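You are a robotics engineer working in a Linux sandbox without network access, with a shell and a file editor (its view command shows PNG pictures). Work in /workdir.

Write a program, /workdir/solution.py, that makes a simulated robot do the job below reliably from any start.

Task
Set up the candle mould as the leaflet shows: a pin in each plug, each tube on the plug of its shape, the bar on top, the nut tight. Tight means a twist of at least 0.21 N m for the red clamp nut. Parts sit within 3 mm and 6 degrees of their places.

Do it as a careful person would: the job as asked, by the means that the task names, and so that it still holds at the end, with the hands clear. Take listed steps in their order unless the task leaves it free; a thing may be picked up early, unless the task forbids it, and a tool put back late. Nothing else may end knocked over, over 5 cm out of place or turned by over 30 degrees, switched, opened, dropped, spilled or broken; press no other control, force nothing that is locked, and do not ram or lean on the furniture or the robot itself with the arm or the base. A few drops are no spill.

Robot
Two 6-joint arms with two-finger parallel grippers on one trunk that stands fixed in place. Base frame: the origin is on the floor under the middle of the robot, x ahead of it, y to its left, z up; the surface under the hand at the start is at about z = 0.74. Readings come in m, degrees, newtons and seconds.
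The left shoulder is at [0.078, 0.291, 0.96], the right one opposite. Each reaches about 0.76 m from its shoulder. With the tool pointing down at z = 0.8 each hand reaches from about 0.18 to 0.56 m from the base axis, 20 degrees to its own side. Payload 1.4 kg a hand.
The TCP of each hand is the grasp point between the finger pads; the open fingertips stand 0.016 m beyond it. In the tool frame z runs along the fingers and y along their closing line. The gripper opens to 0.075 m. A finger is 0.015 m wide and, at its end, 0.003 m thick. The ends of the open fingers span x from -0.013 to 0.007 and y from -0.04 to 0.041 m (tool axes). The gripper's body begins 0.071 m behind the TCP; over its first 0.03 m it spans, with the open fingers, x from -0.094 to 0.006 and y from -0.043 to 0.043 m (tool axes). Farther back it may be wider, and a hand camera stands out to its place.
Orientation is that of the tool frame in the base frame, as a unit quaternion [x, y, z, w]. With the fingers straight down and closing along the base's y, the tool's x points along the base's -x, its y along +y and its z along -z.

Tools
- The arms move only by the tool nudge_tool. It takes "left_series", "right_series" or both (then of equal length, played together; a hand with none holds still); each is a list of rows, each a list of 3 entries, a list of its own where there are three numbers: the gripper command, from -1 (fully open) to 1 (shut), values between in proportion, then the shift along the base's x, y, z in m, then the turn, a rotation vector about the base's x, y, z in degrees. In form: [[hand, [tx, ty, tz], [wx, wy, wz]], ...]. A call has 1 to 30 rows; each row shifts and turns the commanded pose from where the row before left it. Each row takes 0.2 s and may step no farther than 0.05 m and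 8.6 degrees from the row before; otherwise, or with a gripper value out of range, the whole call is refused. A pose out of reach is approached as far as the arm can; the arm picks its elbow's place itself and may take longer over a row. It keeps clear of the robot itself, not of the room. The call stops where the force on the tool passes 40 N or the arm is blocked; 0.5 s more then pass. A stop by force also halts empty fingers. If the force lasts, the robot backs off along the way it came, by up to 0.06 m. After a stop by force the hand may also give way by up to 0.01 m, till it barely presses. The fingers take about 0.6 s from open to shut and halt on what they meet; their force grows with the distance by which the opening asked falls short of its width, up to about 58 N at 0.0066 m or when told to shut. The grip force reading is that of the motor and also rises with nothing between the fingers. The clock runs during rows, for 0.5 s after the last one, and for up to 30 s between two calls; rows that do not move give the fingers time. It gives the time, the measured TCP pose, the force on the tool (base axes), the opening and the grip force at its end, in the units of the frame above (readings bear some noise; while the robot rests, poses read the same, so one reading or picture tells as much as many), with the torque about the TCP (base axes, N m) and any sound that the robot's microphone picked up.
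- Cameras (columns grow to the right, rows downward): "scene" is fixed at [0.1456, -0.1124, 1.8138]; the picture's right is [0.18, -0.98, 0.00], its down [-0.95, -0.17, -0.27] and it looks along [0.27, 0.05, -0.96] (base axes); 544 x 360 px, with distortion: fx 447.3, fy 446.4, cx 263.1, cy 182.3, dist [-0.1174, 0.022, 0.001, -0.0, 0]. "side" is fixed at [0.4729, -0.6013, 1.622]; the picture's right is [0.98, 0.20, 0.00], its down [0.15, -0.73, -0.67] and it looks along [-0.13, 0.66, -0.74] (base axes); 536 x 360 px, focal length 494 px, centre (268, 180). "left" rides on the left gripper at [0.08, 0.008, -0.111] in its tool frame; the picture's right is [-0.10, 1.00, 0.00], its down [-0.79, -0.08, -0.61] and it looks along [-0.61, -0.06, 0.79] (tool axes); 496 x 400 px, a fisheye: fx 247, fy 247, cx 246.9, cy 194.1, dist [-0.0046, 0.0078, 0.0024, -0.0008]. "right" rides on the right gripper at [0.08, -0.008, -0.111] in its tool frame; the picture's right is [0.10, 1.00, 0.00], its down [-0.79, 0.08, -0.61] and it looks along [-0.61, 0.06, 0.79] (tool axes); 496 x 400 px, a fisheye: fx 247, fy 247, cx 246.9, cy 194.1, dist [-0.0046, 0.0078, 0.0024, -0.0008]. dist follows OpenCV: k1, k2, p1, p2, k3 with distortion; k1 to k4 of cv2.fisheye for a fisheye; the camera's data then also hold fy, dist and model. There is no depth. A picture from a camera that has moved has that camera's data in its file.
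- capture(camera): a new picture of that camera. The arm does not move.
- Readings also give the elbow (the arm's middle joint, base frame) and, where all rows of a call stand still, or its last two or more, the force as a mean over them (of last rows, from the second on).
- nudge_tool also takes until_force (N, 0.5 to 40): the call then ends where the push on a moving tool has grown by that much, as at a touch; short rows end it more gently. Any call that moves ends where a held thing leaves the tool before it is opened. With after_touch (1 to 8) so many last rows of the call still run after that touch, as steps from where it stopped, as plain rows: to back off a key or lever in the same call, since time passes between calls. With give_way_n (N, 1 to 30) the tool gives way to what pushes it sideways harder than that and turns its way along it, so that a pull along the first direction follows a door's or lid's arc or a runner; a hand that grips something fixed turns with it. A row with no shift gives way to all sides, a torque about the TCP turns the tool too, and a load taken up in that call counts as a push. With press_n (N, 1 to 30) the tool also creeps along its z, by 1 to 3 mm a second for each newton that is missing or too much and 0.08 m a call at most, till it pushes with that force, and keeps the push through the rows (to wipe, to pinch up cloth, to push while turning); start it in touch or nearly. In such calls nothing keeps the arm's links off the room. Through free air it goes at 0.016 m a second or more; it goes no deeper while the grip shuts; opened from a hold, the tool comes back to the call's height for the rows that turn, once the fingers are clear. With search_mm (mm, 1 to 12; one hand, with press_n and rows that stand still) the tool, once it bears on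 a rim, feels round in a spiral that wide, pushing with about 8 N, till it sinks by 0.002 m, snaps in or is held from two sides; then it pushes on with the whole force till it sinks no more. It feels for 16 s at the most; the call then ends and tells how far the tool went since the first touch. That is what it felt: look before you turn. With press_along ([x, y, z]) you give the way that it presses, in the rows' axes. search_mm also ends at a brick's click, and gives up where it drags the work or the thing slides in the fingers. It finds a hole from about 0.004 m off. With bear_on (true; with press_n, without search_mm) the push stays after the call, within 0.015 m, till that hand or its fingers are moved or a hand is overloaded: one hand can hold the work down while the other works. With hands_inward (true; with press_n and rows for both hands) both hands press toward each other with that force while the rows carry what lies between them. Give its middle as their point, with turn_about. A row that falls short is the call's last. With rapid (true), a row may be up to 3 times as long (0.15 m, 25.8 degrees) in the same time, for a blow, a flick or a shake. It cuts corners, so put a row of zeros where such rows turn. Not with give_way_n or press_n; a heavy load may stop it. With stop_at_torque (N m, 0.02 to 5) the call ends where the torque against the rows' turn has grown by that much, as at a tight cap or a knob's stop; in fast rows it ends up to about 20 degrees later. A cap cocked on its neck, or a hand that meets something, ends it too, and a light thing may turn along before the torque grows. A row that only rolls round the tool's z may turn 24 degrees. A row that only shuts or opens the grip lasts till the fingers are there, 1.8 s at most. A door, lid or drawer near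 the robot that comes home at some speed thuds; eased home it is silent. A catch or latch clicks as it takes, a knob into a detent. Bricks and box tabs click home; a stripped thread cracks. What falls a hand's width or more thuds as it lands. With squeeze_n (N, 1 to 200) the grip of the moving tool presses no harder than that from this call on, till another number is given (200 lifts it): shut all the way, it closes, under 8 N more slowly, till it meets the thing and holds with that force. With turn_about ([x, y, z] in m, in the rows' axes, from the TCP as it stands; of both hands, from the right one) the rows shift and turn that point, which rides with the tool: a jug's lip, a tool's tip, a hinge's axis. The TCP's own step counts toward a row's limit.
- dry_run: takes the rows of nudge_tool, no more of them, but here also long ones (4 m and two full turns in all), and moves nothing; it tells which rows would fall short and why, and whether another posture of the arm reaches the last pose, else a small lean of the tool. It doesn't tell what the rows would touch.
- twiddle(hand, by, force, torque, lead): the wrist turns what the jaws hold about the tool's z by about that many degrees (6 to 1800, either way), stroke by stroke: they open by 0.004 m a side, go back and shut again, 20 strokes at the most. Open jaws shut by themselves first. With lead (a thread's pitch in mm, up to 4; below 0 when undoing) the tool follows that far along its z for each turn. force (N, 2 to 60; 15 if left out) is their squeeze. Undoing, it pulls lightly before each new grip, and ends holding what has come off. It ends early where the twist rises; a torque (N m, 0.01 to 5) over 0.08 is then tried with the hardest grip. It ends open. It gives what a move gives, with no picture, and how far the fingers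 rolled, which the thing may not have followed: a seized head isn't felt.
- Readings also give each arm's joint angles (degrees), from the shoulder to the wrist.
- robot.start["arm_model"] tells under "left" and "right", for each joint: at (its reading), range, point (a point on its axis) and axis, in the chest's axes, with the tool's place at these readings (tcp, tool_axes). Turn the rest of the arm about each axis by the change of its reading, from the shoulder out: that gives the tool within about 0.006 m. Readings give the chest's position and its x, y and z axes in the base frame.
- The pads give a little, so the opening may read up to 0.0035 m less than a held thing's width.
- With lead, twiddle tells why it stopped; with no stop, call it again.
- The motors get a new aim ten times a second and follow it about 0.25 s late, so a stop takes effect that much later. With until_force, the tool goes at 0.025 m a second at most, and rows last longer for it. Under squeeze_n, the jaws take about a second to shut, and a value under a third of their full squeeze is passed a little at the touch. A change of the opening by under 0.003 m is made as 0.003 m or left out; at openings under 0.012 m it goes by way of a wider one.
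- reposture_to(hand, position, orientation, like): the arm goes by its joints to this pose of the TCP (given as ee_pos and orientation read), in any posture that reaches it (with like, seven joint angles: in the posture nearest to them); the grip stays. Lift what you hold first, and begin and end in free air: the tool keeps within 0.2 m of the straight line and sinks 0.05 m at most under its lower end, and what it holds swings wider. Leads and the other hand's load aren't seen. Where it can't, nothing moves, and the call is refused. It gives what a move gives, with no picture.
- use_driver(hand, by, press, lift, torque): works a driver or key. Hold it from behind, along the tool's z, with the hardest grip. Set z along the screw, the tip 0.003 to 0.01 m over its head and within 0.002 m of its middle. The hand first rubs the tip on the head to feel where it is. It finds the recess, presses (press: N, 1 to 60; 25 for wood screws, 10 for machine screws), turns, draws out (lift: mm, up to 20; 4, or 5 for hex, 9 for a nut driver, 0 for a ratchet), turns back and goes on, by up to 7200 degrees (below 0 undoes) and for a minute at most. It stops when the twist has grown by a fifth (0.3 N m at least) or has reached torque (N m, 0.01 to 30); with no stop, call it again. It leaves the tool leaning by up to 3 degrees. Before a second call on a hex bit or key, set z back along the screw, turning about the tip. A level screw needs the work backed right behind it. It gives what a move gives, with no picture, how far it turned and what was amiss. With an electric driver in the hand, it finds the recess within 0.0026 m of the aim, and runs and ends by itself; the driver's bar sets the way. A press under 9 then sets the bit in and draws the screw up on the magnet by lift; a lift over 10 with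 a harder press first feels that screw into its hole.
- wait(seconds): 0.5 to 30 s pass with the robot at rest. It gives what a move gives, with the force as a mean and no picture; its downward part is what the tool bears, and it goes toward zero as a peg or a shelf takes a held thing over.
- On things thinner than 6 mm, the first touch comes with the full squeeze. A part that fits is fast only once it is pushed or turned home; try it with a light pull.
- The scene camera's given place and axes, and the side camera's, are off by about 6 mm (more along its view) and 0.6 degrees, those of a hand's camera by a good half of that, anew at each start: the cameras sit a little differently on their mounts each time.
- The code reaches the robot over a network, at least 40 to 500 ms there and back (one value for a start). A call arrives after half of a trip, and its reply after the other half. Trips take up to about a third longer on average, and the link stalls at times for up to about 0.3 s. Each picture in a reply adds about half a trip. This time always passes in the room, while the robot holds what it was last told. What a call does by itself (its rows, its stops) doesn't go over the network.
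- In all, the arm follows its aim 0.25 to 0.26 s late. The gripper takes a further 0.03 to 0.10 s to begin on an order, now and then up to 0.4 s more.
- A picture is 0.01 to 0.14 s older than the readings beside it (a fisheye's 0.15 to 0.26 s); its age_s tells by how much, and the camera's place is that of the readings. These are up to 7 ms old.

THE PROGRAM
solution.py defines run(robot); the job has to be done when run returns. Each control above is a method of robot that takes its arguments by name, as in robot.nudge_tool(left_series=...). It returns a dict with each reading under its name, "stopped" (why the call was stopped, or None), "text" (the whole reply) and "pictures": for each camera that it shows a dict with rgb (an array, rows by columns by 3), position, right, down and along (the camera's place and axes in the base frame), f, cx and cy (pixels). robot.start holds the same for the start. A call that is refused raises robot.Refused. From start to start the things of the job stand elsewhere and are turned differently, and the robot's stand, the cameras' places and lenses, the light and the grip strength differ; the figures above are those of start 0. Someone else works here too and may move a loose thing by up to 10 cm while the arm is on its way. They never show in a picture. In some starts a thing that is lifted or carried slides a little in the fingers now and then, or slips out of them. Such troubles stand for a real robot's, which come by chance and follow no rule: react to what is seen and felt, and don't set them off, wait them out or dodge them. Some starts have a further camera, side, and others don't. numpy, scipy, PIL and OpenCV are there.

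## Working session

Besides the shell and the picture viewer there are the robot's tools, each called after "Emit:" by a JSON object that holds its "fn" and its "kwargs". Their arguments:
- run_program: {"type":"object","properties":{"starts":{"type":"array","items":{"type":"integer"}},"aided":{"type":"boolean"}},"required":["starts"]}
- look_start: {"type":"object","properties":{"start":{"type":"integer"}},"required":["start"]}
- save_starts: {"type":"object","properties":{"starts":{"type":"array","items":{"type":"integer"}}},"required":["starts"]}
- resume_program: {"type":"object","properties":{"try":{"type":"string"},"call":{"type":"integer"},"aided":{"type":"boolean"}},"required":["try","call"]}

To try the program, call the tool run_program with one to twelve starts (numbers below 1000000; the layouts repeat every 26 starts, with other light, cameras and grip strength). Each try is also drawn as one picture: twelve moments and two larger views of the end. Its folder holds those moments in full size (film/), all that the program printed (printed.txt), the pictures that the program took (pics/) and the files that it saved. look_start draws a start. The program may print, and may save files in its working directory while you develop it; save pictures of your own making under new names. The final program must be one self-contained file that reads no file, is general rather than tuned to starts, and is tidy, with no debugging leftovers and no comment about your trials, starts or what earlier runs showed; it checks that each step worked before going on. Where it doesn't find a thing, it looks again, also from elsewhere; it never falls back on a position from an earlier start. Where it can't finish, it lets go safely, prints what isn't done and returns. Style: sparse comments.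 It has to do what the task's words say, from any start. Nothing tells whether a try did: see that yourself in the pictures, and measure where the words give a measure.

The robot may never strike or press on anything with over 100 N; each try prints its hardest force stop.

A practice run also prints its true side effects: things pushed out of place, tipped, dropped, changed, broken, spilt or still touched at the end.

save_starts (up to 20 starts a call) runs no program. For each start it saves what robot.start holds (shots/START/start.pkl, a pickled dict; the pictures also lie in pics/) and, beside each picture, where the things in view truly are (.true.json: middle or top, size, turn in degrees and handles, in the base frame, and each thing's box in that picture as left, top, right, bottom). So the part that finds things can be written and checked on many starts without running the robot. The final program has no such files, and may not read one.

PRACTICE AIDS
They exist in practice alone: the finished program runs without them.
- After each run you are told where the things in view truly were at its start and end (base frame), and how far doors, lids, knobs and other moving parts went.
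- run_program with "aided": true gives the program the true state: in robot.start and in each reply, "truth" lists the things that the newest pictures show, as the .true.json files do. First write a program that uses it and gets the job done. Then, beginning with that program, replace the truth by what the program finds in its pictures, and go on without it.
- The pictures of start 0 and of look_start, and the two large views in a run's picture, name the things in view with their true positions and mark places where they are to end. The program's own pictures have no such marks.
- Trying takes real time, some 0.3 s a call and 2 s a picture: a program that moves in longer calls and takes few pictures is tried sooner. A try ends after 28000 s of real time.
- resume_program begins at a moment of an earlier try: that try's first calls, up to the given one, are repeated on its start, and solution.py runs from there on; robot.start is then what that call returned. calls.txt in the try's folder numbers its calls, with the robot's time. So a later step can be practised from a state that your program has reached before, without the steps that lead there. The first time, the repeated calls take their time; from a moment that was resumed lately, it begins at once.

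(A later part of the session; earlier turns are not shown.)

Emit:
{"fn": "run_program", "kwargs": {"starts": [140,141,142,143,144,145,146,147,148,149,160,161]}}

```text
start 140: the program ran to its end; ended at 1087 s after 472 calls; force stops 0; side effects: none; picture: runs/040_start140/film.png
truly, at the start (base frame, m): wick pin middle [0.393, -0.204, 0.793], turned -86.0 degrees; wick pin middle [0.429, -0.202, 0.793], turned -86.0 degrees; wick pin middle [0.465, -0.199, 0.793], turned -86.0 degrees; wick pin middle [0.5, -0.196, 0.793], turned -86.0 degrees; round mould tube middle [0.464, 0.187, 0.775], turned 4.0 degrees; square mould tube middle [0.542, 0.257, 0.775], turned 46.0 degrees; oval mould tube middle [0.609, 0.227, 0.775], turned 6.0 degrees; hexagonal mould tube middle [0.393, 0.26, 0.775], turned 113.0 degrees; wick bar middle [0.424, -0.008, 0.745], turned -104.0 degrees; red clamp nut middle [0.615, 0.01, 0.747], turned -66.0 degrees; orange ring tile middle [0.399, -0.477, 0.754], turned -82.0 degrees; green ring tile middle [0.399, -0.389, 0.754], turned -98.0 degrees; indigo ring tile middle [0.399, -0.565, 0.754], turned -82.0 degrees; yellow ring tile middle [0.473, -0.477, 0.754], turned -98.0 degrees; teal ring tile middle [0.473, -0.389, 0.754], turned -86.0 degrees; magenta ring tile middle [0.473, -0.565, 0.754], turned -98.0 degrees
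truly, at the end (base frame, m): wick pin middle [0.529, 0.094, 0.805], turned -31.0 degrees; wick pin middle [0.529, 0.038, 0.805], turned -45.0 degrees; wick pin middle [0.529, -0.05, 0.805], turned -79.0 degrees; wick pin middle [0.53, -0.106, 0.805], turned -69.0 degrees; round mould tube middle [0.53, 0.095, 0.795], turned -55.0 degrees; square mould tube middle [0.53, 0.039, 0.795], turned 0.0 degrees; oval mould tube middle [0.53, -0.049, 0.795], turned 89.0 degrees; hexagonal mould tube middle [0.53, -0.106, 0.795], turned 90.0 degrees; wick bar middle [0.529, -0.006, 0.835], turned -90.0 degrees; red clamp nut middle [0.53, -0.005, 0.847], turned -42.0 degrees; orange ring tile middle [0.399, -0.477, 0.754], turned -82.0 degrees; indigo ring tile middle [0.399, -0.565, 0.754], turned -82.0 degrees; green ring tile middle [0.399, -0.389, 0.754], turned -98.0 degrees; yellow ring tile middle [0.473, -0.477, 0.754], turned -98.0 degrees; magenta ring tile middle [0.473, -0.565, 0.754], turned -98.0 degrees; teal ring tile middle [0.473, -0.389, 0.754], turned -86.0 degrees
The mould is set up, and the nut took a twist of 0.42 N m.

start 141: the program ran to its end; ended at 984 s after 457 calls; force stops 0; side effects: none; picture: runs/040_start141/film.png
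truly, at the start (base frame, m): wick pin middle [0.363, -0.157, 0.793], turned -103.0 degrees; wick pin middle [0.398, -0.165, 0.793], turned -103.0 degrees; wick pin middle [0.433, -0.174, 0.793], turned -103.0 degrees; wick pin middle [0.468, -0.182, 0.793], turned -103.0 degrees; round mould tube middle [0.475, 0.302, 0.775], turned 59.0 degrees; square mould tube middle [0.332, 0.223, 0.775], turned 30.0 degrees; oval mould tube middle [0.439, 0.224, 0.775], turned -131.0 degrees; hexagonal mould tube middle [0.322, 0.32, 0.775], turned -173.0 degrees; wick bar middle [0.392, 0.041, 0.745], turned -91.0 degrees; red clamp nut middle [0.321, -0.006, 0.747], turned 49.0 degrees; orange ring tile middle [0.349, -0.427, 0.754], turned -82.0 degrees; indigo ring tile middle [0.349, -0.515, 0.754], turned -82.0 degrees; green ring tile middle [0.349, -0.339, 0.754], turned -98.0 degrees; yellow ring tile middle [0.423, -0.427, 0.754], turned -98.0 degrees; magenta ring tile middle [0.423, -0.515, 0.754], turned -98.0 degrees; candle mould base middle [0.48, 0.045, 0.796], turned -90.0 degrees
truly, at the end (base frame, m): wick pin middle [0.48, -0.055, 0.805], turned -59.0 degrees; wick pin middle [0.479, 0.002, 0.805], turned -77.0 degrees; wick pin middle [0.48, 0.09, 0.805], turned -73.0 degrees; wick pin middle [0.479, 0.146, 0.805], turned -95.0 degrees; round mould tube middle [0.48, 0.145, 0.795], turned -45.0 degrees; square mould tube middle [0.48, 0.089, 0.795], turned 0.0 degrees; oval mould tube middle [0.48, 0.002, 0.795], turned 89.0 degrees; hexagonal mould tube middle [0.48, -0.055, 0.795], turned 90.0 degrees; wick bar middle [0.479, 0.046, 0.835], turned -90.0 degrees; red clamp nut middle [0.48, 0.045, 0.847], turned 6.0 degrees; indigo ring tile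 middle [0.349, -0.515, 0.754], turned -82.0 degrees; orange ring tile middle [0.349, -0.427, 0.754], turned -82.0 degrees; magenta ring tile middle [0.423, -0.515, 0.754], turned -98.0 degrees; green ring tile middle [0.349, -0.339, 0.754], turned -98.0 degrees; yellow ring tile middle [0.423, -0.427, 0.754], turned -98.0 degrees; teal ring tile middle [0.423, -0.339, 0.754], turned -86.0 degrees
The mould is set up, and the nut took a twist of 0.46 N m.

start 142: the program ran to its end; ended at 991 s after 460 calls; force stops 0; side effects: none; picture: runs/040_start142/film.png
truly, at the start (base frame, m): wick pin middle [0.41, -0.102, 0.793], turned -85.0 degrees; wick pin middle [0.446, -0.099, 0.793], turned -85.0 degrees; wick pin middle [0.482, -0.095, 0.793], turned -85.0 degrees; wick pin middle [0.517, -0.092, 0.793], turned -85.0 degrees; round mould tube middle [0.464, 0.283, 0.775], turned 138.0 degrees; square mould tube middle [0.338, 0.285, 0.775], turned 133.0 degrees; oval mould tube middle [0.549, 0.357, 0.775], turned -52.0 degrees; hexagonal mould tube middle [0.396, 0.379, 0.775], turned -113.0 degrees; wick bar middle [0.359, 0.081, 0.745], turned 69.0 degrees; red clamp nut middle [0.383, -0.186, 0.747], turned 37.0 degrees; orange ring tile middle [0.349, -0.377, 0.754], turned -82.0 degrees; indigo ring tile middle [0.349, -0.465, 0.754], turned -82.0 degrees; green ring tile middle [0.349, -0.289, 0.754], turned -98.0 degrees; yellow ring tile middle [0.423, -0.377, 0.754], turned -98.0 degrees; magenta ring tile middle [0.423, -0.465, 0.754], turned -98.0 degrees; teal ring tile middle [0.423, -0.289, 0.754], turned -86.0 degrees
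truly, at the end (base frame, m): wick pin middle [0.481, 0.052, 0.805], turned -60.0 degrees; wick pin middle [0.481, 0.139, 0.805], turned -84.0 degrees; wick pin middle [0.481, 0.196, 0.805], turned -56.0 degrees; round mould tube middle [0.48, 0.195, 0.795], turned 63.0 degrees; square mould tube middle [0.48, 0.139, 0.795], turned 0.0 degrees; oval mould tube middle [0.48, 0.051, 0.795], turned -90.0 degrees; hexagonal mould tube middle [0.48, -0.005, 0.795], turned -150.0 degrees; wick bar middle [0.481, 0.096, 0.835], turned 90.0 degrees; red clamp nut middle [0.48, 0.096, 0.847], turned 37.0 degrees; indigo ring tile middle [0.349, -0.465, 0.754], turned -82.0 degrees; orange ring tile middle [0.349, -0.377, 0.754], turned -82.0 degrees; magenta ring tile middle [0.423, -0.465, 0.754], turned -98.0 degrees; yellow ring tile middle [0.423, -0.377, 0.754], turned -98.0 degrees; green ring tile middle [0.349, -0.289, 0.754], turned -98.0 degrees; vermilion ring tile middle [0.497, -0.465, 0.754], turned -94.0 degrees; teal ring tile middle [0.423, -0.289, 0.754], turned -86.0 degrees
The mould is set up, and the nut took a twist of 0.41 N m.

start 143: the program ran to its end; ended at 959 s after 444 calls; force stops 0; side effects: none; picture: runs/040_start143/film.png
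truly, at the start (base frame, m): wick pin middle [0.481, -0.136, 0.793], turned -98.0 degrees; wick pin middle [0.517, -0.142, 0.793], turned -98.0 degrees; wick pin middle [0.552, -0.147, 0.793], turned -98.0 degrees; wick pin middle [0.588, -0.152, 0.793], turned -98.0 degrees; round mould tube middle [0.431, 0.35, 0.775], turned 91.0 degrees; square mould tube middle [0.399, 0.214, 0.775], turned -75.0 degrees; oval mould tube middle [0.595, 0.332, 0.775], turned -15.0 degrees; hexagonal mould tube middle [0.517, 0.375, 0.775], turned -112.0 degrees; wick bar middle [0.414, -0.05, 0.745], turned -96.0 degrees; red clamp nut middle [0.441, 0.115, 0.747], turned 88.0 degrees; indigo ring tile middle [0.399, -0.465, 0.754], turned -82.0 degrees; orange ring tile middle [0.399, -0.377, 0.754], turned -82.0 degrees; green ring tile middle [0.399, -0.289, 0.754], turned -98.0 degrees; magenta ring tile middle [0.473, -0.465, 0.754], turned -98.0 degrees; yellow ring tile middle [0.473, -0.377, 0.754], turned -98.0 degrees; teal ring tile middle [0.473, -0.289, 0.754], turned -86.0 degrees
truly, at the end (base frame, m): wick pin middle [0.531, 0.195, 0.805], turned -92.0 degrees; wick pin middle [0.531, 0.139, 0.805], turned -57.0 degrees; wick pin middle [0.531, 0.051, 0.805], turned -62.0 degrees; wick pin middle [0.53, -0.006, 0.805], turned -90.0 degrees; round mould tube middle [0.53, 0.195, 0.795], turned -14.0 degrees; square mould tube middle [0.53, 0.14, 0.795], turned -180.0 degrees; oval mould tube middle [0.53, 0.051, 0.795], turned -90.0 degrees; hexagonal mould tube middle [0.53, -0.005, 0.795], turned 150.0 degrees; wick bar middle [0.53, 0.095, 0.835], turned -90.0 degrees; red clamp nut middle [0.53, 0.095, 0.847], turned 72.0 degrees; indigo ring tile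 middle [0.399, -0.465, 0.754], turned -82.0 degrees; orange ring tile middle [0.399, -0.377, 0.754], turned -82.0 degrees; magenta ring tile middle [0.473, -0.465, 0.754], turned -98.0 degrees; green ring tile middle [0.399, -0.289, 0.754], turned -98.0 degrees; yellow ring tile middle [0.473, -0.377, 0.754], turned -98.0 degrees; vermilion ring tile middle [0.547, -0.465, 0.754], turned -94.0 degrees
The mould is set up, and the nut took a twist of 0.43 N m.

start 144: the program ran to its end; ended at 952 s after 441 calls; force stops 0; side effects: none; picture: runs/040_start144/film.png
truly, at the start (base frame, m): wick pin middle [0.435, -0.208, 0.793], turned -98.0 degrees; wick pin middle [0.47, -0.213, 0.793], turned -98.0 degrees; wick pin middle [0.506, -0.219, 0.793], turned -98.0 degrees; wick pin middle [0.542, -0.224, 0.793], turned -98.0 degrees; round mould tube middle [0.484, 0.221, 0.775], turned -62.0 degrees; square mould tube middle [0.57, 0.182, 0.775], turned 47.0 degrees; oval mould tube middle [0.577, 0.273, 0.775], turned 146.0 degrees; hexagonal mould tube middle [0.384, 0.235, 0.775], turned -98.0 degrees; wick bar middle [0.436, -0.014, 0.745], turned -101.0 degrees; red clamp nut middle [0.687, -0.31, 0.747], turned 10.0 degrees; orange ring tile middle [0.399, -0.477, 0.754], turned -82.0 degrees; green ring tile middle [0.399, -0.389, 0.754], turned -98.0 degrees; indigo ring tile middle [0.399, -0.565, 0.754], turned -82.0 degrees; yellow ring tile middle [0.473, -0.477, 0.754], turned -98.0 degrees; teal ring tile middle [0.473, -0.389, 0.754], turned -86.0 degrees; magenta ring tile middle [0.473, -0.565, 0.754], turned -98.0 degrees
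truly, at the end (base frame, m): wick pin middle [0.53, -0.106, 0.805], turned -90.0 degrees; wick pin middle [0.529, -0.05, 0.805], turned -80.0 degrees; wick pin middle [0.528, 0.038, 0.805], turned -76.0 degrees; wick pin middle [0.528, 0.095, 0.805], turned -73.0 degrees; round mould tube middle [0.529, 0.095, 0.795], turned -93.0 degrees; square mould tube middle [0.529, 0.039, 0.795], turned -1.0 degrees; oval mould tube middle [0.529, -0.049, 0.795], turned 90.0 degrees; hexagonal mould tube middle [0.529, -0.105, 0.795], turned -90.0 degrees; wick bar middle [0.529, -0.006, 0.835], turned -90.0 degrees; red clamp nut middle [0.529, -0.005, 0.847], turned 68.0 degrees; orange ring tile middle [0.399, -0.477, 0.754], turned -82.0 degrees; indigo ring tile middle [0.399, -0.565, 0.754], turned -82.0 degrees; green ring tile middle [0.399, -0.389, 0.754], turned -98.0 degrees; yellow ring tile middle [0.473, -0.477, 0.754], turned -98.0 degrees; magenta ring tile middle [0.473, -0.565, 0.754], turned -98.0 degrees; teal ring tile middle [0.473, -0.389, 0.754], turned -86.0 degrees
The mould is set up, and the nut took a twist of 0.41 N m.

start 145: the program ran to its end; ended at 884 s after 408 calls; force stops 0; side effects: none; picture: runs/040_start145/film.png
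truly, at the start (base frame, m): wick pin middle [0.448, -0.236, 0.793], turned -64.0 degrees; wick pin middle [0.48, -0.22, 0.793], turned -64.0 degrees; wick pin middle [0.512, -0.204, 0.793], turned -64.0 degrees; wick pin middle [0.545, -0.188, 0.793], turned -64.0 degrees; round mould tube middle [0.362, 0.208, 0.775], turned -13.0 degrees; square mould tube middle [0.564, 0.22, 0.775], turned -121.0 degrees; oval mould tube middle [0.568, 0.068, 0.775], turned 83.0 degrees; hexagonal mould tube middle [0.406, 0.308, 0.775], turned 87.0 degrees; wick bar middle [0.351, 0.016, 0.745], turned -78.0 degrees; red clamp nut middle [0.345, -0.232, 0.747], turned 10.0 degrees; orange ring tile middle [0.349, -0.427, 0.754], turned -82.0 degrees; indigo ring tile middle [0.349, -0.515, 0.754], turned -82.0 degrees; green ring tile middle [0.349, -0.339, 0.754], turned -98.0 degrees; yellow ring tile middle [0.423, -0.427, 0.754], turned -98.0 degrees; magenta ring tile middle [0.423, -0.515, 0.754], turned -98.0 degrees; teal ring tile middle [0.423, -0.339, 0.754], turned -86.0 degrees
truly, at the end (base frame, m): wick pin middle [0.479, 0.146, 0.805], turned -47.0 degrees; wick pin middle [0.48, 0.088, 0.805], turned -75.0 degrees; wick pin middle [0.481, 0.001, 0.805], turned -61.0 degrees; wick pin middle [0.481, -0.055, 0.805], turned -59.0 degrees; round mould tube middle [0.48, 0.146, 0.795], turned -59.0 degrees; square mould tube middle [0.48, 0.09, 0.795], turned 180.0 degrees; oval mould tube middle [0.48, 0.002, 0.795], turned 91.0 degrees; hexagonal mould tube middle [0.48, -0.054, 0.795], turned 30.0 degrees; wick bar middle [0.48, 0.045, 0.835], turned -90.0 degrees; red clamp nut middle [0.48, 0.046, 0.847], turned 5.0 degrees; indigo ring tile middle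 [0.349, -0.515, 0.754], turned -82.0 degrees; orange ring tile middle [0.349, -0.427, 0.754], turned -82.0 degrees; magenta ring tile middle [0.423, -0.515, 0.754], turned -98.0 degrees; green ring tile middle [0.349, -0.339, 0.754], turned -98.0 degrees; yellow ring tile middle [0.423, -0.427, 0.754], turned -98.0 degrees; teal ring tile middle [0.423, -0.339, 0.754], turned -86.0 degrees
The mould is set up, and the nut took a twist of 0.38 N m.

start 146: the program ran to its end; ended at 1001 s after 428 calls; force stops 0; side effects: none; picture: runs/040_start146/film.png
truly, at the start (base frame, m): wick pin middle [0.382, -0.146, 0.793], turned -118.0 degrees; wick pin middle [0.414, -0.163, 0.793], turned -118.0 degrees; wick pin middle [0.446, -0.18, 0.793], turned -118.0 degrees; wick pin middle [0.478, -0.196, 0.793], turned -118.0 degrees; round mould tube middle [0.572, 0.169, 0.775], turned 96.0 degrees; square mould tube middle [0.523, 0.28, 0.775], turned 34.0 degrees; oval mould tube middle [0.32, 0.204, 0.775], turned 11.0 degrees; hexagonal mould tube middle [0.419, 0.238, 0.775], turned -161.0 degrees; wick bar middle [0.317, -0.073, 0.745], turned -94.0 degrees; red clamp nut middle [0.575, -0.014, 0.747], turned -160.0 degrees; wick pin block middle [0.43, -0.169, 0.753], turned -118.0 degrees; green ring tile middle [0.349, -0.339, 0.754], turned -98.0 degrees; teal ring tile middle [0.423, -0.339, 0.754], turned -86.0 degrees; candle mould base middle [0.48, 0.045, 0.796], turned -90.0 degrees; violet ring tile middle [0.497, -0.339, 0.754], turned -90.0 degrees; orange ring tile middle [0.349, -0.427, 0.754], turned -82.0 degrees
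truly, at the end (base frame, m): wick pin middle [0.479, 0.145, 0.805], turned -58.0 degrees; wick pin middle [0.48, 0.088, 0.805], turned -89.0 degrees; wick pin middle [0.48, 0.0, 0.805], turned -76.0 degrees; wick pin middle [0.48, -0.056, 0.805], turned -111.0 degrees; round mould tube middle [0.48, 0.145, 0.795], turned 21.0 degrees; square mould tube middle [0.48, 0.089, 0.795], turned -91.0 degrees; oval mould tube middle [0.48, 0.001, 0.795], turned -91.0 degrees; hexagonal mould tube middle [0.48, -0.054, 0.795], turned 150.0 degrees; wick bar middle [0.48, 0.044, 0.835], turned -90.0 degrees; red clamp nut middle [0.48, 0.045, 0.847], turned 168.0 degrees; indigo ring tile middle [0.349, -0.515, 0.754], turned -82.0 degrees; orange ring tile middle [0.349, -0.427, 0.754], turned -82.0 degrees; green ring tile middle [0.349, -0.339, 0.754], turned -98.0 degrees; magenta ring tile middle [0.423, -0.515, 0.754], turned -98.0 degrees; yellow ring tile middle [0.423, -0.427, 0.754], turned -98.0 degrees; teal ring tile middle [0.423, -0.339, 0.754], turned -86.0 degrees
The mould is set up, and the nut took a twist of 0.54 N m.

start 147: the program ran to its end; ended at 1098 s after 458 calls; force stops 0; side effects: none; picture: runs/040_start147/film.png
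truly, at the start (base frame, m): wick pin middle [0.391, -0.179, 0.793], turned -95.0 degrees; wick pin middle [0.427, -0.183, 0.793], turned -95.0 degrees; wick pin middle [0.463, -0.186, 0.793], turned -95.0 degrees; wick pin middle [0.499, -0.189, 0.793], turned -95.0 degrees; round mould tube middle [0.385, 0.315, 0.775], turned -61.0 degrees; square mould tube middle [0.357, 0.232, 0.775], turned 173.0 degrees; oval mould tube middle [0.569, 0.171, 0.775], turned 51.0 degrees; hexagonal mould tube middle [0.504, 0.285, 0.775], turned 120.0 degrees; wick bar middle [0.371, 0.065, 0.745], turned 76.0 degrees; red clamp nut middle [0.567, 0.05, 0.747], turned 164.0 degrees; orange ring tile middle [0.349, -0.427, 0.754], turned -82.0 degrees; indigo ring tile middle [0.349, -0.515, 0.754], turned -82.0 degrees; green ring tile middle [0.349, -0.339, 0.754], turned -98.0 degrees; yellow ring tile middle [0.423, -0.427, 0.754], turned -98.0 degrees; magenta ring tile middle [0.423, -0.515, 0.754], turned -98.0 degrees; teal ring tile middle [0.423, -0.339, 0.754], turned -86.0 degrees
truly, at the end (base frame, m): wick pin middle [0.479, 0.146, 0.805], turned -48.0 degrees; wick pin middle [0.479, 0.09, 0.805], turned -74.0 degrees; wick pin middle [0.479, 0.002, 0.805], turned -65.0 degrees; wick pin middle [0.48, -0.054, 0.805], turned -69.0 degrees; round mould tube middle [0.48, 0.145, 0.795], turned -152.0 degrees; square mould tube middle [0.48, 0.089, 0.795], turned 90.0 degrees; oval mould tube middle [0.48, 0.001, 0.795], turned 90.0 degrees; hexagonal mould tube middle [0.48, -0.055, 0.795], turned 90.0 degrees; wick bar middle [0.48, 0.046, 0.835], turned 90.0 degrees; red clamp nut middle [0.48, 0.046, 0.847], turned -164.0 degrees; indigo ring tile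 middle [0.349, -0.515, 0.754], turned -82.0 degrees; orange ring tile middle [0.349, -0.427, 0.754], turned -82.0 degrees; magenta ring tile middle [0.423, -0.515, 0.754], turned -98.0 degrees; green ring tile middle [0.349, -0.339, 0.754], turned -98.0 degrees; yellow ring tile middle [0.423, -0.427, 0.754], turned -98.0 degrees; teal ring tile middle [0.423, -0.339, 0.754], turned -86.0 degrees
The mould is set up, and the nut took a twist of 0.35 N m.

start 148: the program ran to its end; ended at 1058 s after 443 calls; force stops 0; side effects: none; picture: runs/040_start148/film.png
truly, at the start (base frame, m): wick pin middle [0.486, -0.032, 0.793], turned -120.0 degrees; wick pin middle [0.517, -0.051, 0.793], turned -120.0 degrees; wick pin middle [0.548, -0.069, 0.793], turned -120.0 degrees; wick pin middle [0.579, -0.087, 0.793], turned -120.0 degrees; round mould tube middle [0.43, 0.483, 0.775], turned 51.0 degrees; square mould tube middle [0.699, 0.44, 0.775], turned -155.0 degrees; oval mould tube middle [0.386, 0.242, 0.775], turned -178.0 degrees; hexagonal mould tube middle [0.562, 0.408, 0.775], turned 12.0 degrees; wick bar middle [0.449, 0.274, 0.745], turned -86.0 degrees; red clamp nut middle [0.374, 0.064, 0.747], turned 36.0 degrees; indigo ring tile middle [0.399, -0.365, 0.754], turned -82.0 degrees; orange ring tile middle [0.399, -0.277, 0.754], turned -82.0 degrees; magenta ring tile middle [0.473, -0.365, 0.754], turned -98.0 degrees; yellow ring tile middle [0.473, -0.277, 0.754], turned -98.0 degrees; green ring tile middle [0.399, -0.189, 0.754], turned -98.0 degrees; candle mould base middle [0.53, 0.195, 0.796], turned -90.0 degrees
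truly, at the end (base frame, m): wick pin middle [0.53, 0.095, 0.805], turned -115.0 degrees; wick pin middle [0.53, 0.151, 0.805], turned -90.0 degrees; wick pin middle [0.529, 0.24, 0.805], turned -120.0 degrees; wick pin middle [0.529, 0.295, 0.805], turned -96.0 degrees; round mould tube middle [0.53, 0.296, 0.795], turned -53.0 degrees; square mould tube middle [0.53, 0.24, 0.795], turned 180.0 degrees; oval mould tube middle [0.53, 0.152, 0.795], turned -90.0 degrees; hexagonal mould tube middle [0.53, 0.096, 0.795], turned -30.0 degrees; wick bar middle [0.529, 0.195, 0.835], turned -90.0 degrees; red clamp nut middle [0.53, 0.196, 0.847], turned 35.0 degrees; indigo ring tile middle [0.399, -0.365, 0.754], turned -82.0 degrees; orange ring tile middle [0.399, -0.277, 0.754], turned -82.0 degrees; magenta ring tile middle [0.473, -0.365, 0.754], turned -98.0 degrees
The mould is set up, and the nut took a twist of 0.41 N m.

start 149: the program ran to its end; ended at 1164 s after 534 calls; force stops 0; side effects: none; picture: runs/040_start149/film.png
truly, at the start (base frame, m): wick pin middle [0.409, -0.115, 0.793], turned -158.0 degrees; wick pin middle [0.423, -0.149, 0.793], turned -158.0 degrees; wick pin middle [0.437, -0.182, 0.793], turned -158.0 degrees; wick pin middle [0.45, -0.215, 0.793], turned -158.0 degrees; round mould tube middle [0.513, 0.113, 0.775], turned 27.0 degrees; square mould tube middle [0.748, 0.107, 0.775], turned -52.0 degrees; oval mould tube middle [0.593, 0.211, 0.775], turned -98.0 degrees; hexagonal mould tube middle [0.715, 0.194, 0.775], turned -124.0 degrees; wick bar middle [0.52, 0.033, 0.745], turned -131.0 degrees; red clamp nut middle [0.333, -0.198, 0.747], turned 169.0 degrees; amber ring tile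 middle [0.252, -0.485, 0.754], turned -135.0 degrees; blue ring tile middle [0.314, -0.423, 0.754], turned -139.0 degrees; vermilion ring tile middle [0.2, -0.433, 0.754], turned -139.0 degrees; lime ring tile middle [0.262, -0.371, 0.754], turned -135.0 degrees; magenta ring tile middle [0.147, -0.38, 0.754], turned -143.0 degrees; red ring tile middle [0.376, -0.361, 0.754], turned -131.0 degrees
truly, at the end (base frame, m): wick pin middle [0.653, 0.046, 0.805], turned -117.0 degrees; wick pin middle [0.614, 0.007, 0.805], turned -122.0 degrees; wick pin middle [0.551, -0.054, 0.805], turned -151.0 degrees; wick pin middle [0.512, -0.094, 0.805], turned -135.0 degrees; round mould tube middle [0.653, 0.047, 0.795], turned -3.0 degrees; square mould tube middle [0.613, 0.007, 0.795], turned -135.0 degrees; oval mould tube middle [0.552, -0.055, 0.795], turned -136.0 degrees; hexagonal mould tube middle [0.512, -0.095, 0.795], turned -134.0 degrees; wick bar middle [0.583, -0.023, 0.835], turned -135.0 degrees; red clamp nut middle [0.583, -0.024, 0.847], turned -113.0 degrees; leaflet middle [0.22, -0.715, 0.873], turned -135.0 degrees; amber ring tile middle [0.252, -0.485, 0.754], turned -135.0 degrees; vermilion ring tile middle [0.2, -0.433, 0.754], turned -139.0 degrees; blue ring tile middle [0.314, -0.423, 0.754], turned -139.0 degrees; lime ring tile middle [0.262, -0.371, 0.754], turned -135.0 degrees; magenta ring tile middle [0.147, -0.38, 0.754], turned -143.0 degrees
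The mould is set up, and the nut took a twist of 0.50 N m.

start 160: the program ran to its end; ended at 1404 s after 578 calls; force stops 0; side effects: none; picture: runs/040_start160/film.png
truly, at the start (base frame, m): wick pin middle [0.376, -0.024, 0.793], turned -145.0 degrees; wick pin middle [0.397, -0.053, 0.793], turned -145.0 degrees; wick pin middle [0.418, -0.083, 0.793], turned -145.0 degrees; wick pin middle [0.438, -0.112, 0.793], turned -145.0 degrees; round mould tube middle [0.398, 0.075, 0.775], turned 152.0 degrees; square mould tube middle [0.769, 0.143, 0.775], turned 98.0 degrees; oval mould tube middle [0.537, -0.127, 0.775], turned -49.0 degrees; hexagonal mould tube middle [0.742, 0.239, 0.775], turned 11.0 degrees; wick bar middle [0.567, 0.135, 0.745], turned -131.0 degrees; red clamp nut middle [0.596, -0.069, 0.747], turned -112.0 degrees; violet ring tile middle [0.324, -0.238, 0.754], turned -135.0 degrees; teal ring tile middle [0.272, -0.185, 0.754], turned -131.0 degrees; red ring tile middle [0.376, -0.29, 0.754], turned -131.0 degrees; wick pin block middle [0.408, -0.066, 0.753], turned -145.0 degrees; green ring tile middle [0.219, -0.133, 0.754], turned -143.0 degrees; lime ring tile middle [0.262, -0.3, 0.754], turned -135.0 degrees
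truly, at the end (base frame, m): wick pin middle [0.653, 0.116, 0.805], turned -126.0 degrees; wick pin middle [0.614, 0.077, 0.805], turned -121.0 degrees; wick pin middle [0.551, 0.015, 0.805], turned -124.0 degrees; wick pin middle [0.512, -0.026, 0.805], turned -135.0 degrees; round mould tube middle [0.654, 0.116, 0.795], turned 93.0 degrees; square mould tube middle [0.615, 0.077, 0.795], turned 45.0 degrees; oval mould tube middle [0.552, 0.015, 0.795], turned 44.0 degrees; hexagonal mould tube middle [0.513, -0.025, 0.795], turned 45.0 degrees; wick bar middle [0.583, 0.046, 0.835], turned -135.0 degrees; red clamp nut middle [0.583, 0.046, 0.847], turned -86.0 degrees; leaflet middle [0.22, -0.644, 0.873], turned -135.0 degrees; amber ring tile middle [0.252, -0.414, 0.754], turned -135.0 degrees; vermilion ring tile middle [0.2, -0.362, 0.754], turned -139.0 degrees; blue ring tile middle [0.314, -0.352, 0.754], turned -139.0 degrees; magenta ring tile middle [0.147, -0.31, 0.754], turned -143.0 degrees; lime ring tile middle [0.262, -0.3, 0.754], turned -135.0 degrees
The mould is set up, and the nut took a twist of 0.36 N m.

start 161: the program ran to its end; ended at 1029 s after 433 calls; force stops 0; side effects: none; picture: runs/040_start161/film.png
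truly, at the start (base frame, m): wick pin middle [0.408, -0.15, 0.793], turned -96.0 degrees; wick pin middle [0.444, -0.153, 0.793], turned -96.0 degrees; wick pin middle [0.479, -0.157, 0.793], turned -96.0 degrees; wick pin middle [0.515, -0.16, 0.793], turned -96.0 degrees; round mould tube middle [0.525, 0.236, 0.775], turned 152.0 degrees; square mould tube middle [0.573, 0.317, 0.775], turned 62.0 degrees; oval mould tube middle [0.355, 0.279, 0.775], turned -74.0 degrees; hexagonal mould tube middle [0.443, 0.245, 0.775], turned -5.0 degrees; wick bar middle [0.327, 0.081, 0.745], turned 81.0 degrees; red clamp nut middle [0.571, -0.272, 0.747], turned 48.0 degrees; orange ring tile middle [0.349, -0.427, 0.754], turned -82.0 degrees; indigo ring tile middle [0.349, -0.515, 0.754], turned -82.0 degrees; green ring tile middle [0.349, -0.339, 0.754], turned -98.0 degrees; yellow ring tile middle [0.423, -0.427, 0.754], turned -98.0 degrees; magenta ring tile middle [0.423, -0.515, 0.754], turned -98.0 degrees; teal ring tile middle [0.423, -0.339, 0.754], turned -86.0 degrees
truly, at the end (base frame, m): wick pin middle [0.479, 0.146, 0.805], turned -63.0 degrees; wick pin middle [0.479, 0.089, 0.805], turned -90.0 degrees; wick pin middle [0.479, 0.002, 0.805], turned -63.0 degrees; wick pin middle [0.479, -0.054, 0.805], turned -77.0 degrees; round mould tube middle [0.48, 0.145, 0.795], turned 76.0 degrees; square mould tube middle [0.48, 0.089, 0.795], turned 0.0 degrees; oval mould tube middle [0.48, 0.001, 0.795], turned -90.0 degrees; hexagonal mould tube middle [0.48, -0.055, 0.795], turned -30.0 degrees; wick bar middle [0.48, 0.046, 0.835], turned 90.0 degrees; red clamp nut middle [0.48, 0.045, 0.847], turned 71.0 degrees; indigo ring tile middle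 [0.349, -0.515, 0.754], turned -82.0 degrees; orange ring tile middle [0.349, -0.427, 0.754], turned -82.0 degrees; magenta ring tile middle [0.423, -0.515, 0.754], turned -98.0 degrees; green ring tile middle [0.349, -0.339, 0.754], turned -98.0 degrees; yellow ring tile middle [0.423, -0.427, 0.754], turned -98.0 degrees; teal ring tile middle [0.423, -0.339, 0.754], turned -86.0 degrees
The mould is set up, and the nut took a twist of 0.45 N m.
```

```bash
cd /workdir; cat dev/endp.py; cat dev/endq.py; ls runs/040_start142 runs/040_start142/film
```

```text
"""endp.py RUN...: last hand picture of each run (from pics/), brightened"""
import sys,glob,cv2,numpy as np
ims=[]
for d in sys.argv[1:]:
    f=[p for p in sorted(glob.glob(f'/workdir/runs/{d}/pics/*.png')) if 'scene' not in p and 'side' not in p][-1]
    im=cv2.imread(f)[50:290]
    im=(255*(im/255.)**.75).astype(np.uint8)
    im=cv2.resize(im,None,fx=1.5,fy=1.5,interpolation=cv2.INTER_CUBIC)
    cv2.putText(im,d,(5,20),0,.6,(0,255,255),2); ims.append(im)
while len(ims)%2: ims.append(0*ims[0])
cv2.imwrite('/tmp/a.png',np.vstack([np.hstack(ims[i:i+2]) for i in range(0,len(ims),2)]))
from lib import *
ims=[]
for s,(x,y) in {117:(.53,.095),119:(.48,.045),121:(.48,.045),126:(.48,.045),127:(.53,-.005)}.items():
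    fs=[f[:-4] for f in sorted(glob.glob(f'/workdir/runs/037_start{s}/pics/*.png')) if 'scene' not in f and 'side' not in f][-7:]
    best=[]
    for f in fs:
        v=View(load(f)); P=np.array([(x,y+k,.845) for k in (-.1,-.044,.044,.1)]); uv=v.project(P)
        hid=(abs(uv[0,0]-247)<90)&(uv[0,1]>150)
        best.append((min(uv[0,1],30)-100*hid-300*norm(P[0]-v.eye),f,v,uv))
    for _,f,v,uv in sorted(best,key=lambda b:-b[0])[:2]:
        ims.append(draw(v,[],1.7,(247,130,440,250),f'{s} '+f.split('/')[-1],.75))
sheet(ims,2)
runs/040_start142:
calls.txt
film
film.png
pics
printed.txt
solution.py

runs/040_start142/film:
00_0s.png
01_44s.png
02_87s.png
03_138s.png
04_193s.png
05_295s.png
06_380s.png
07_519s.png
08_591s.png
09_697s.png
10_813s.png
11_991s.png
```

View /workdir/runs/040_start142/film.png

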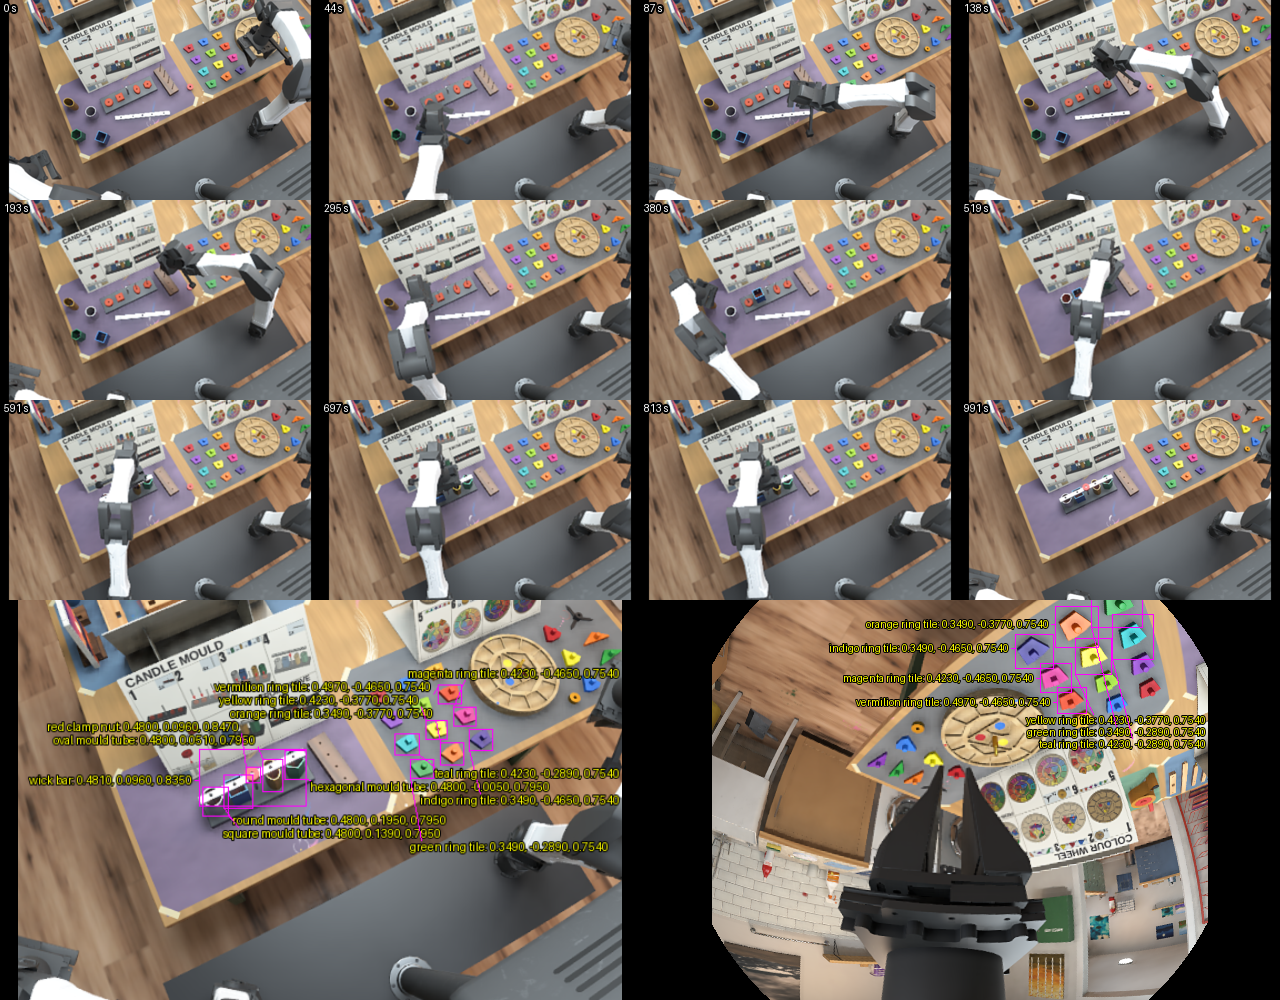

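```bash
cd /workdir/dev; sed -e 's/{117:.*}\.items/{142:(.48,.095)}.items/' -e 's/037_start/040_start/' -e 's/\[:2\]:/[:4]:/' endq.py > endr.py; python3 endr.py
```

```text
(no output)
```

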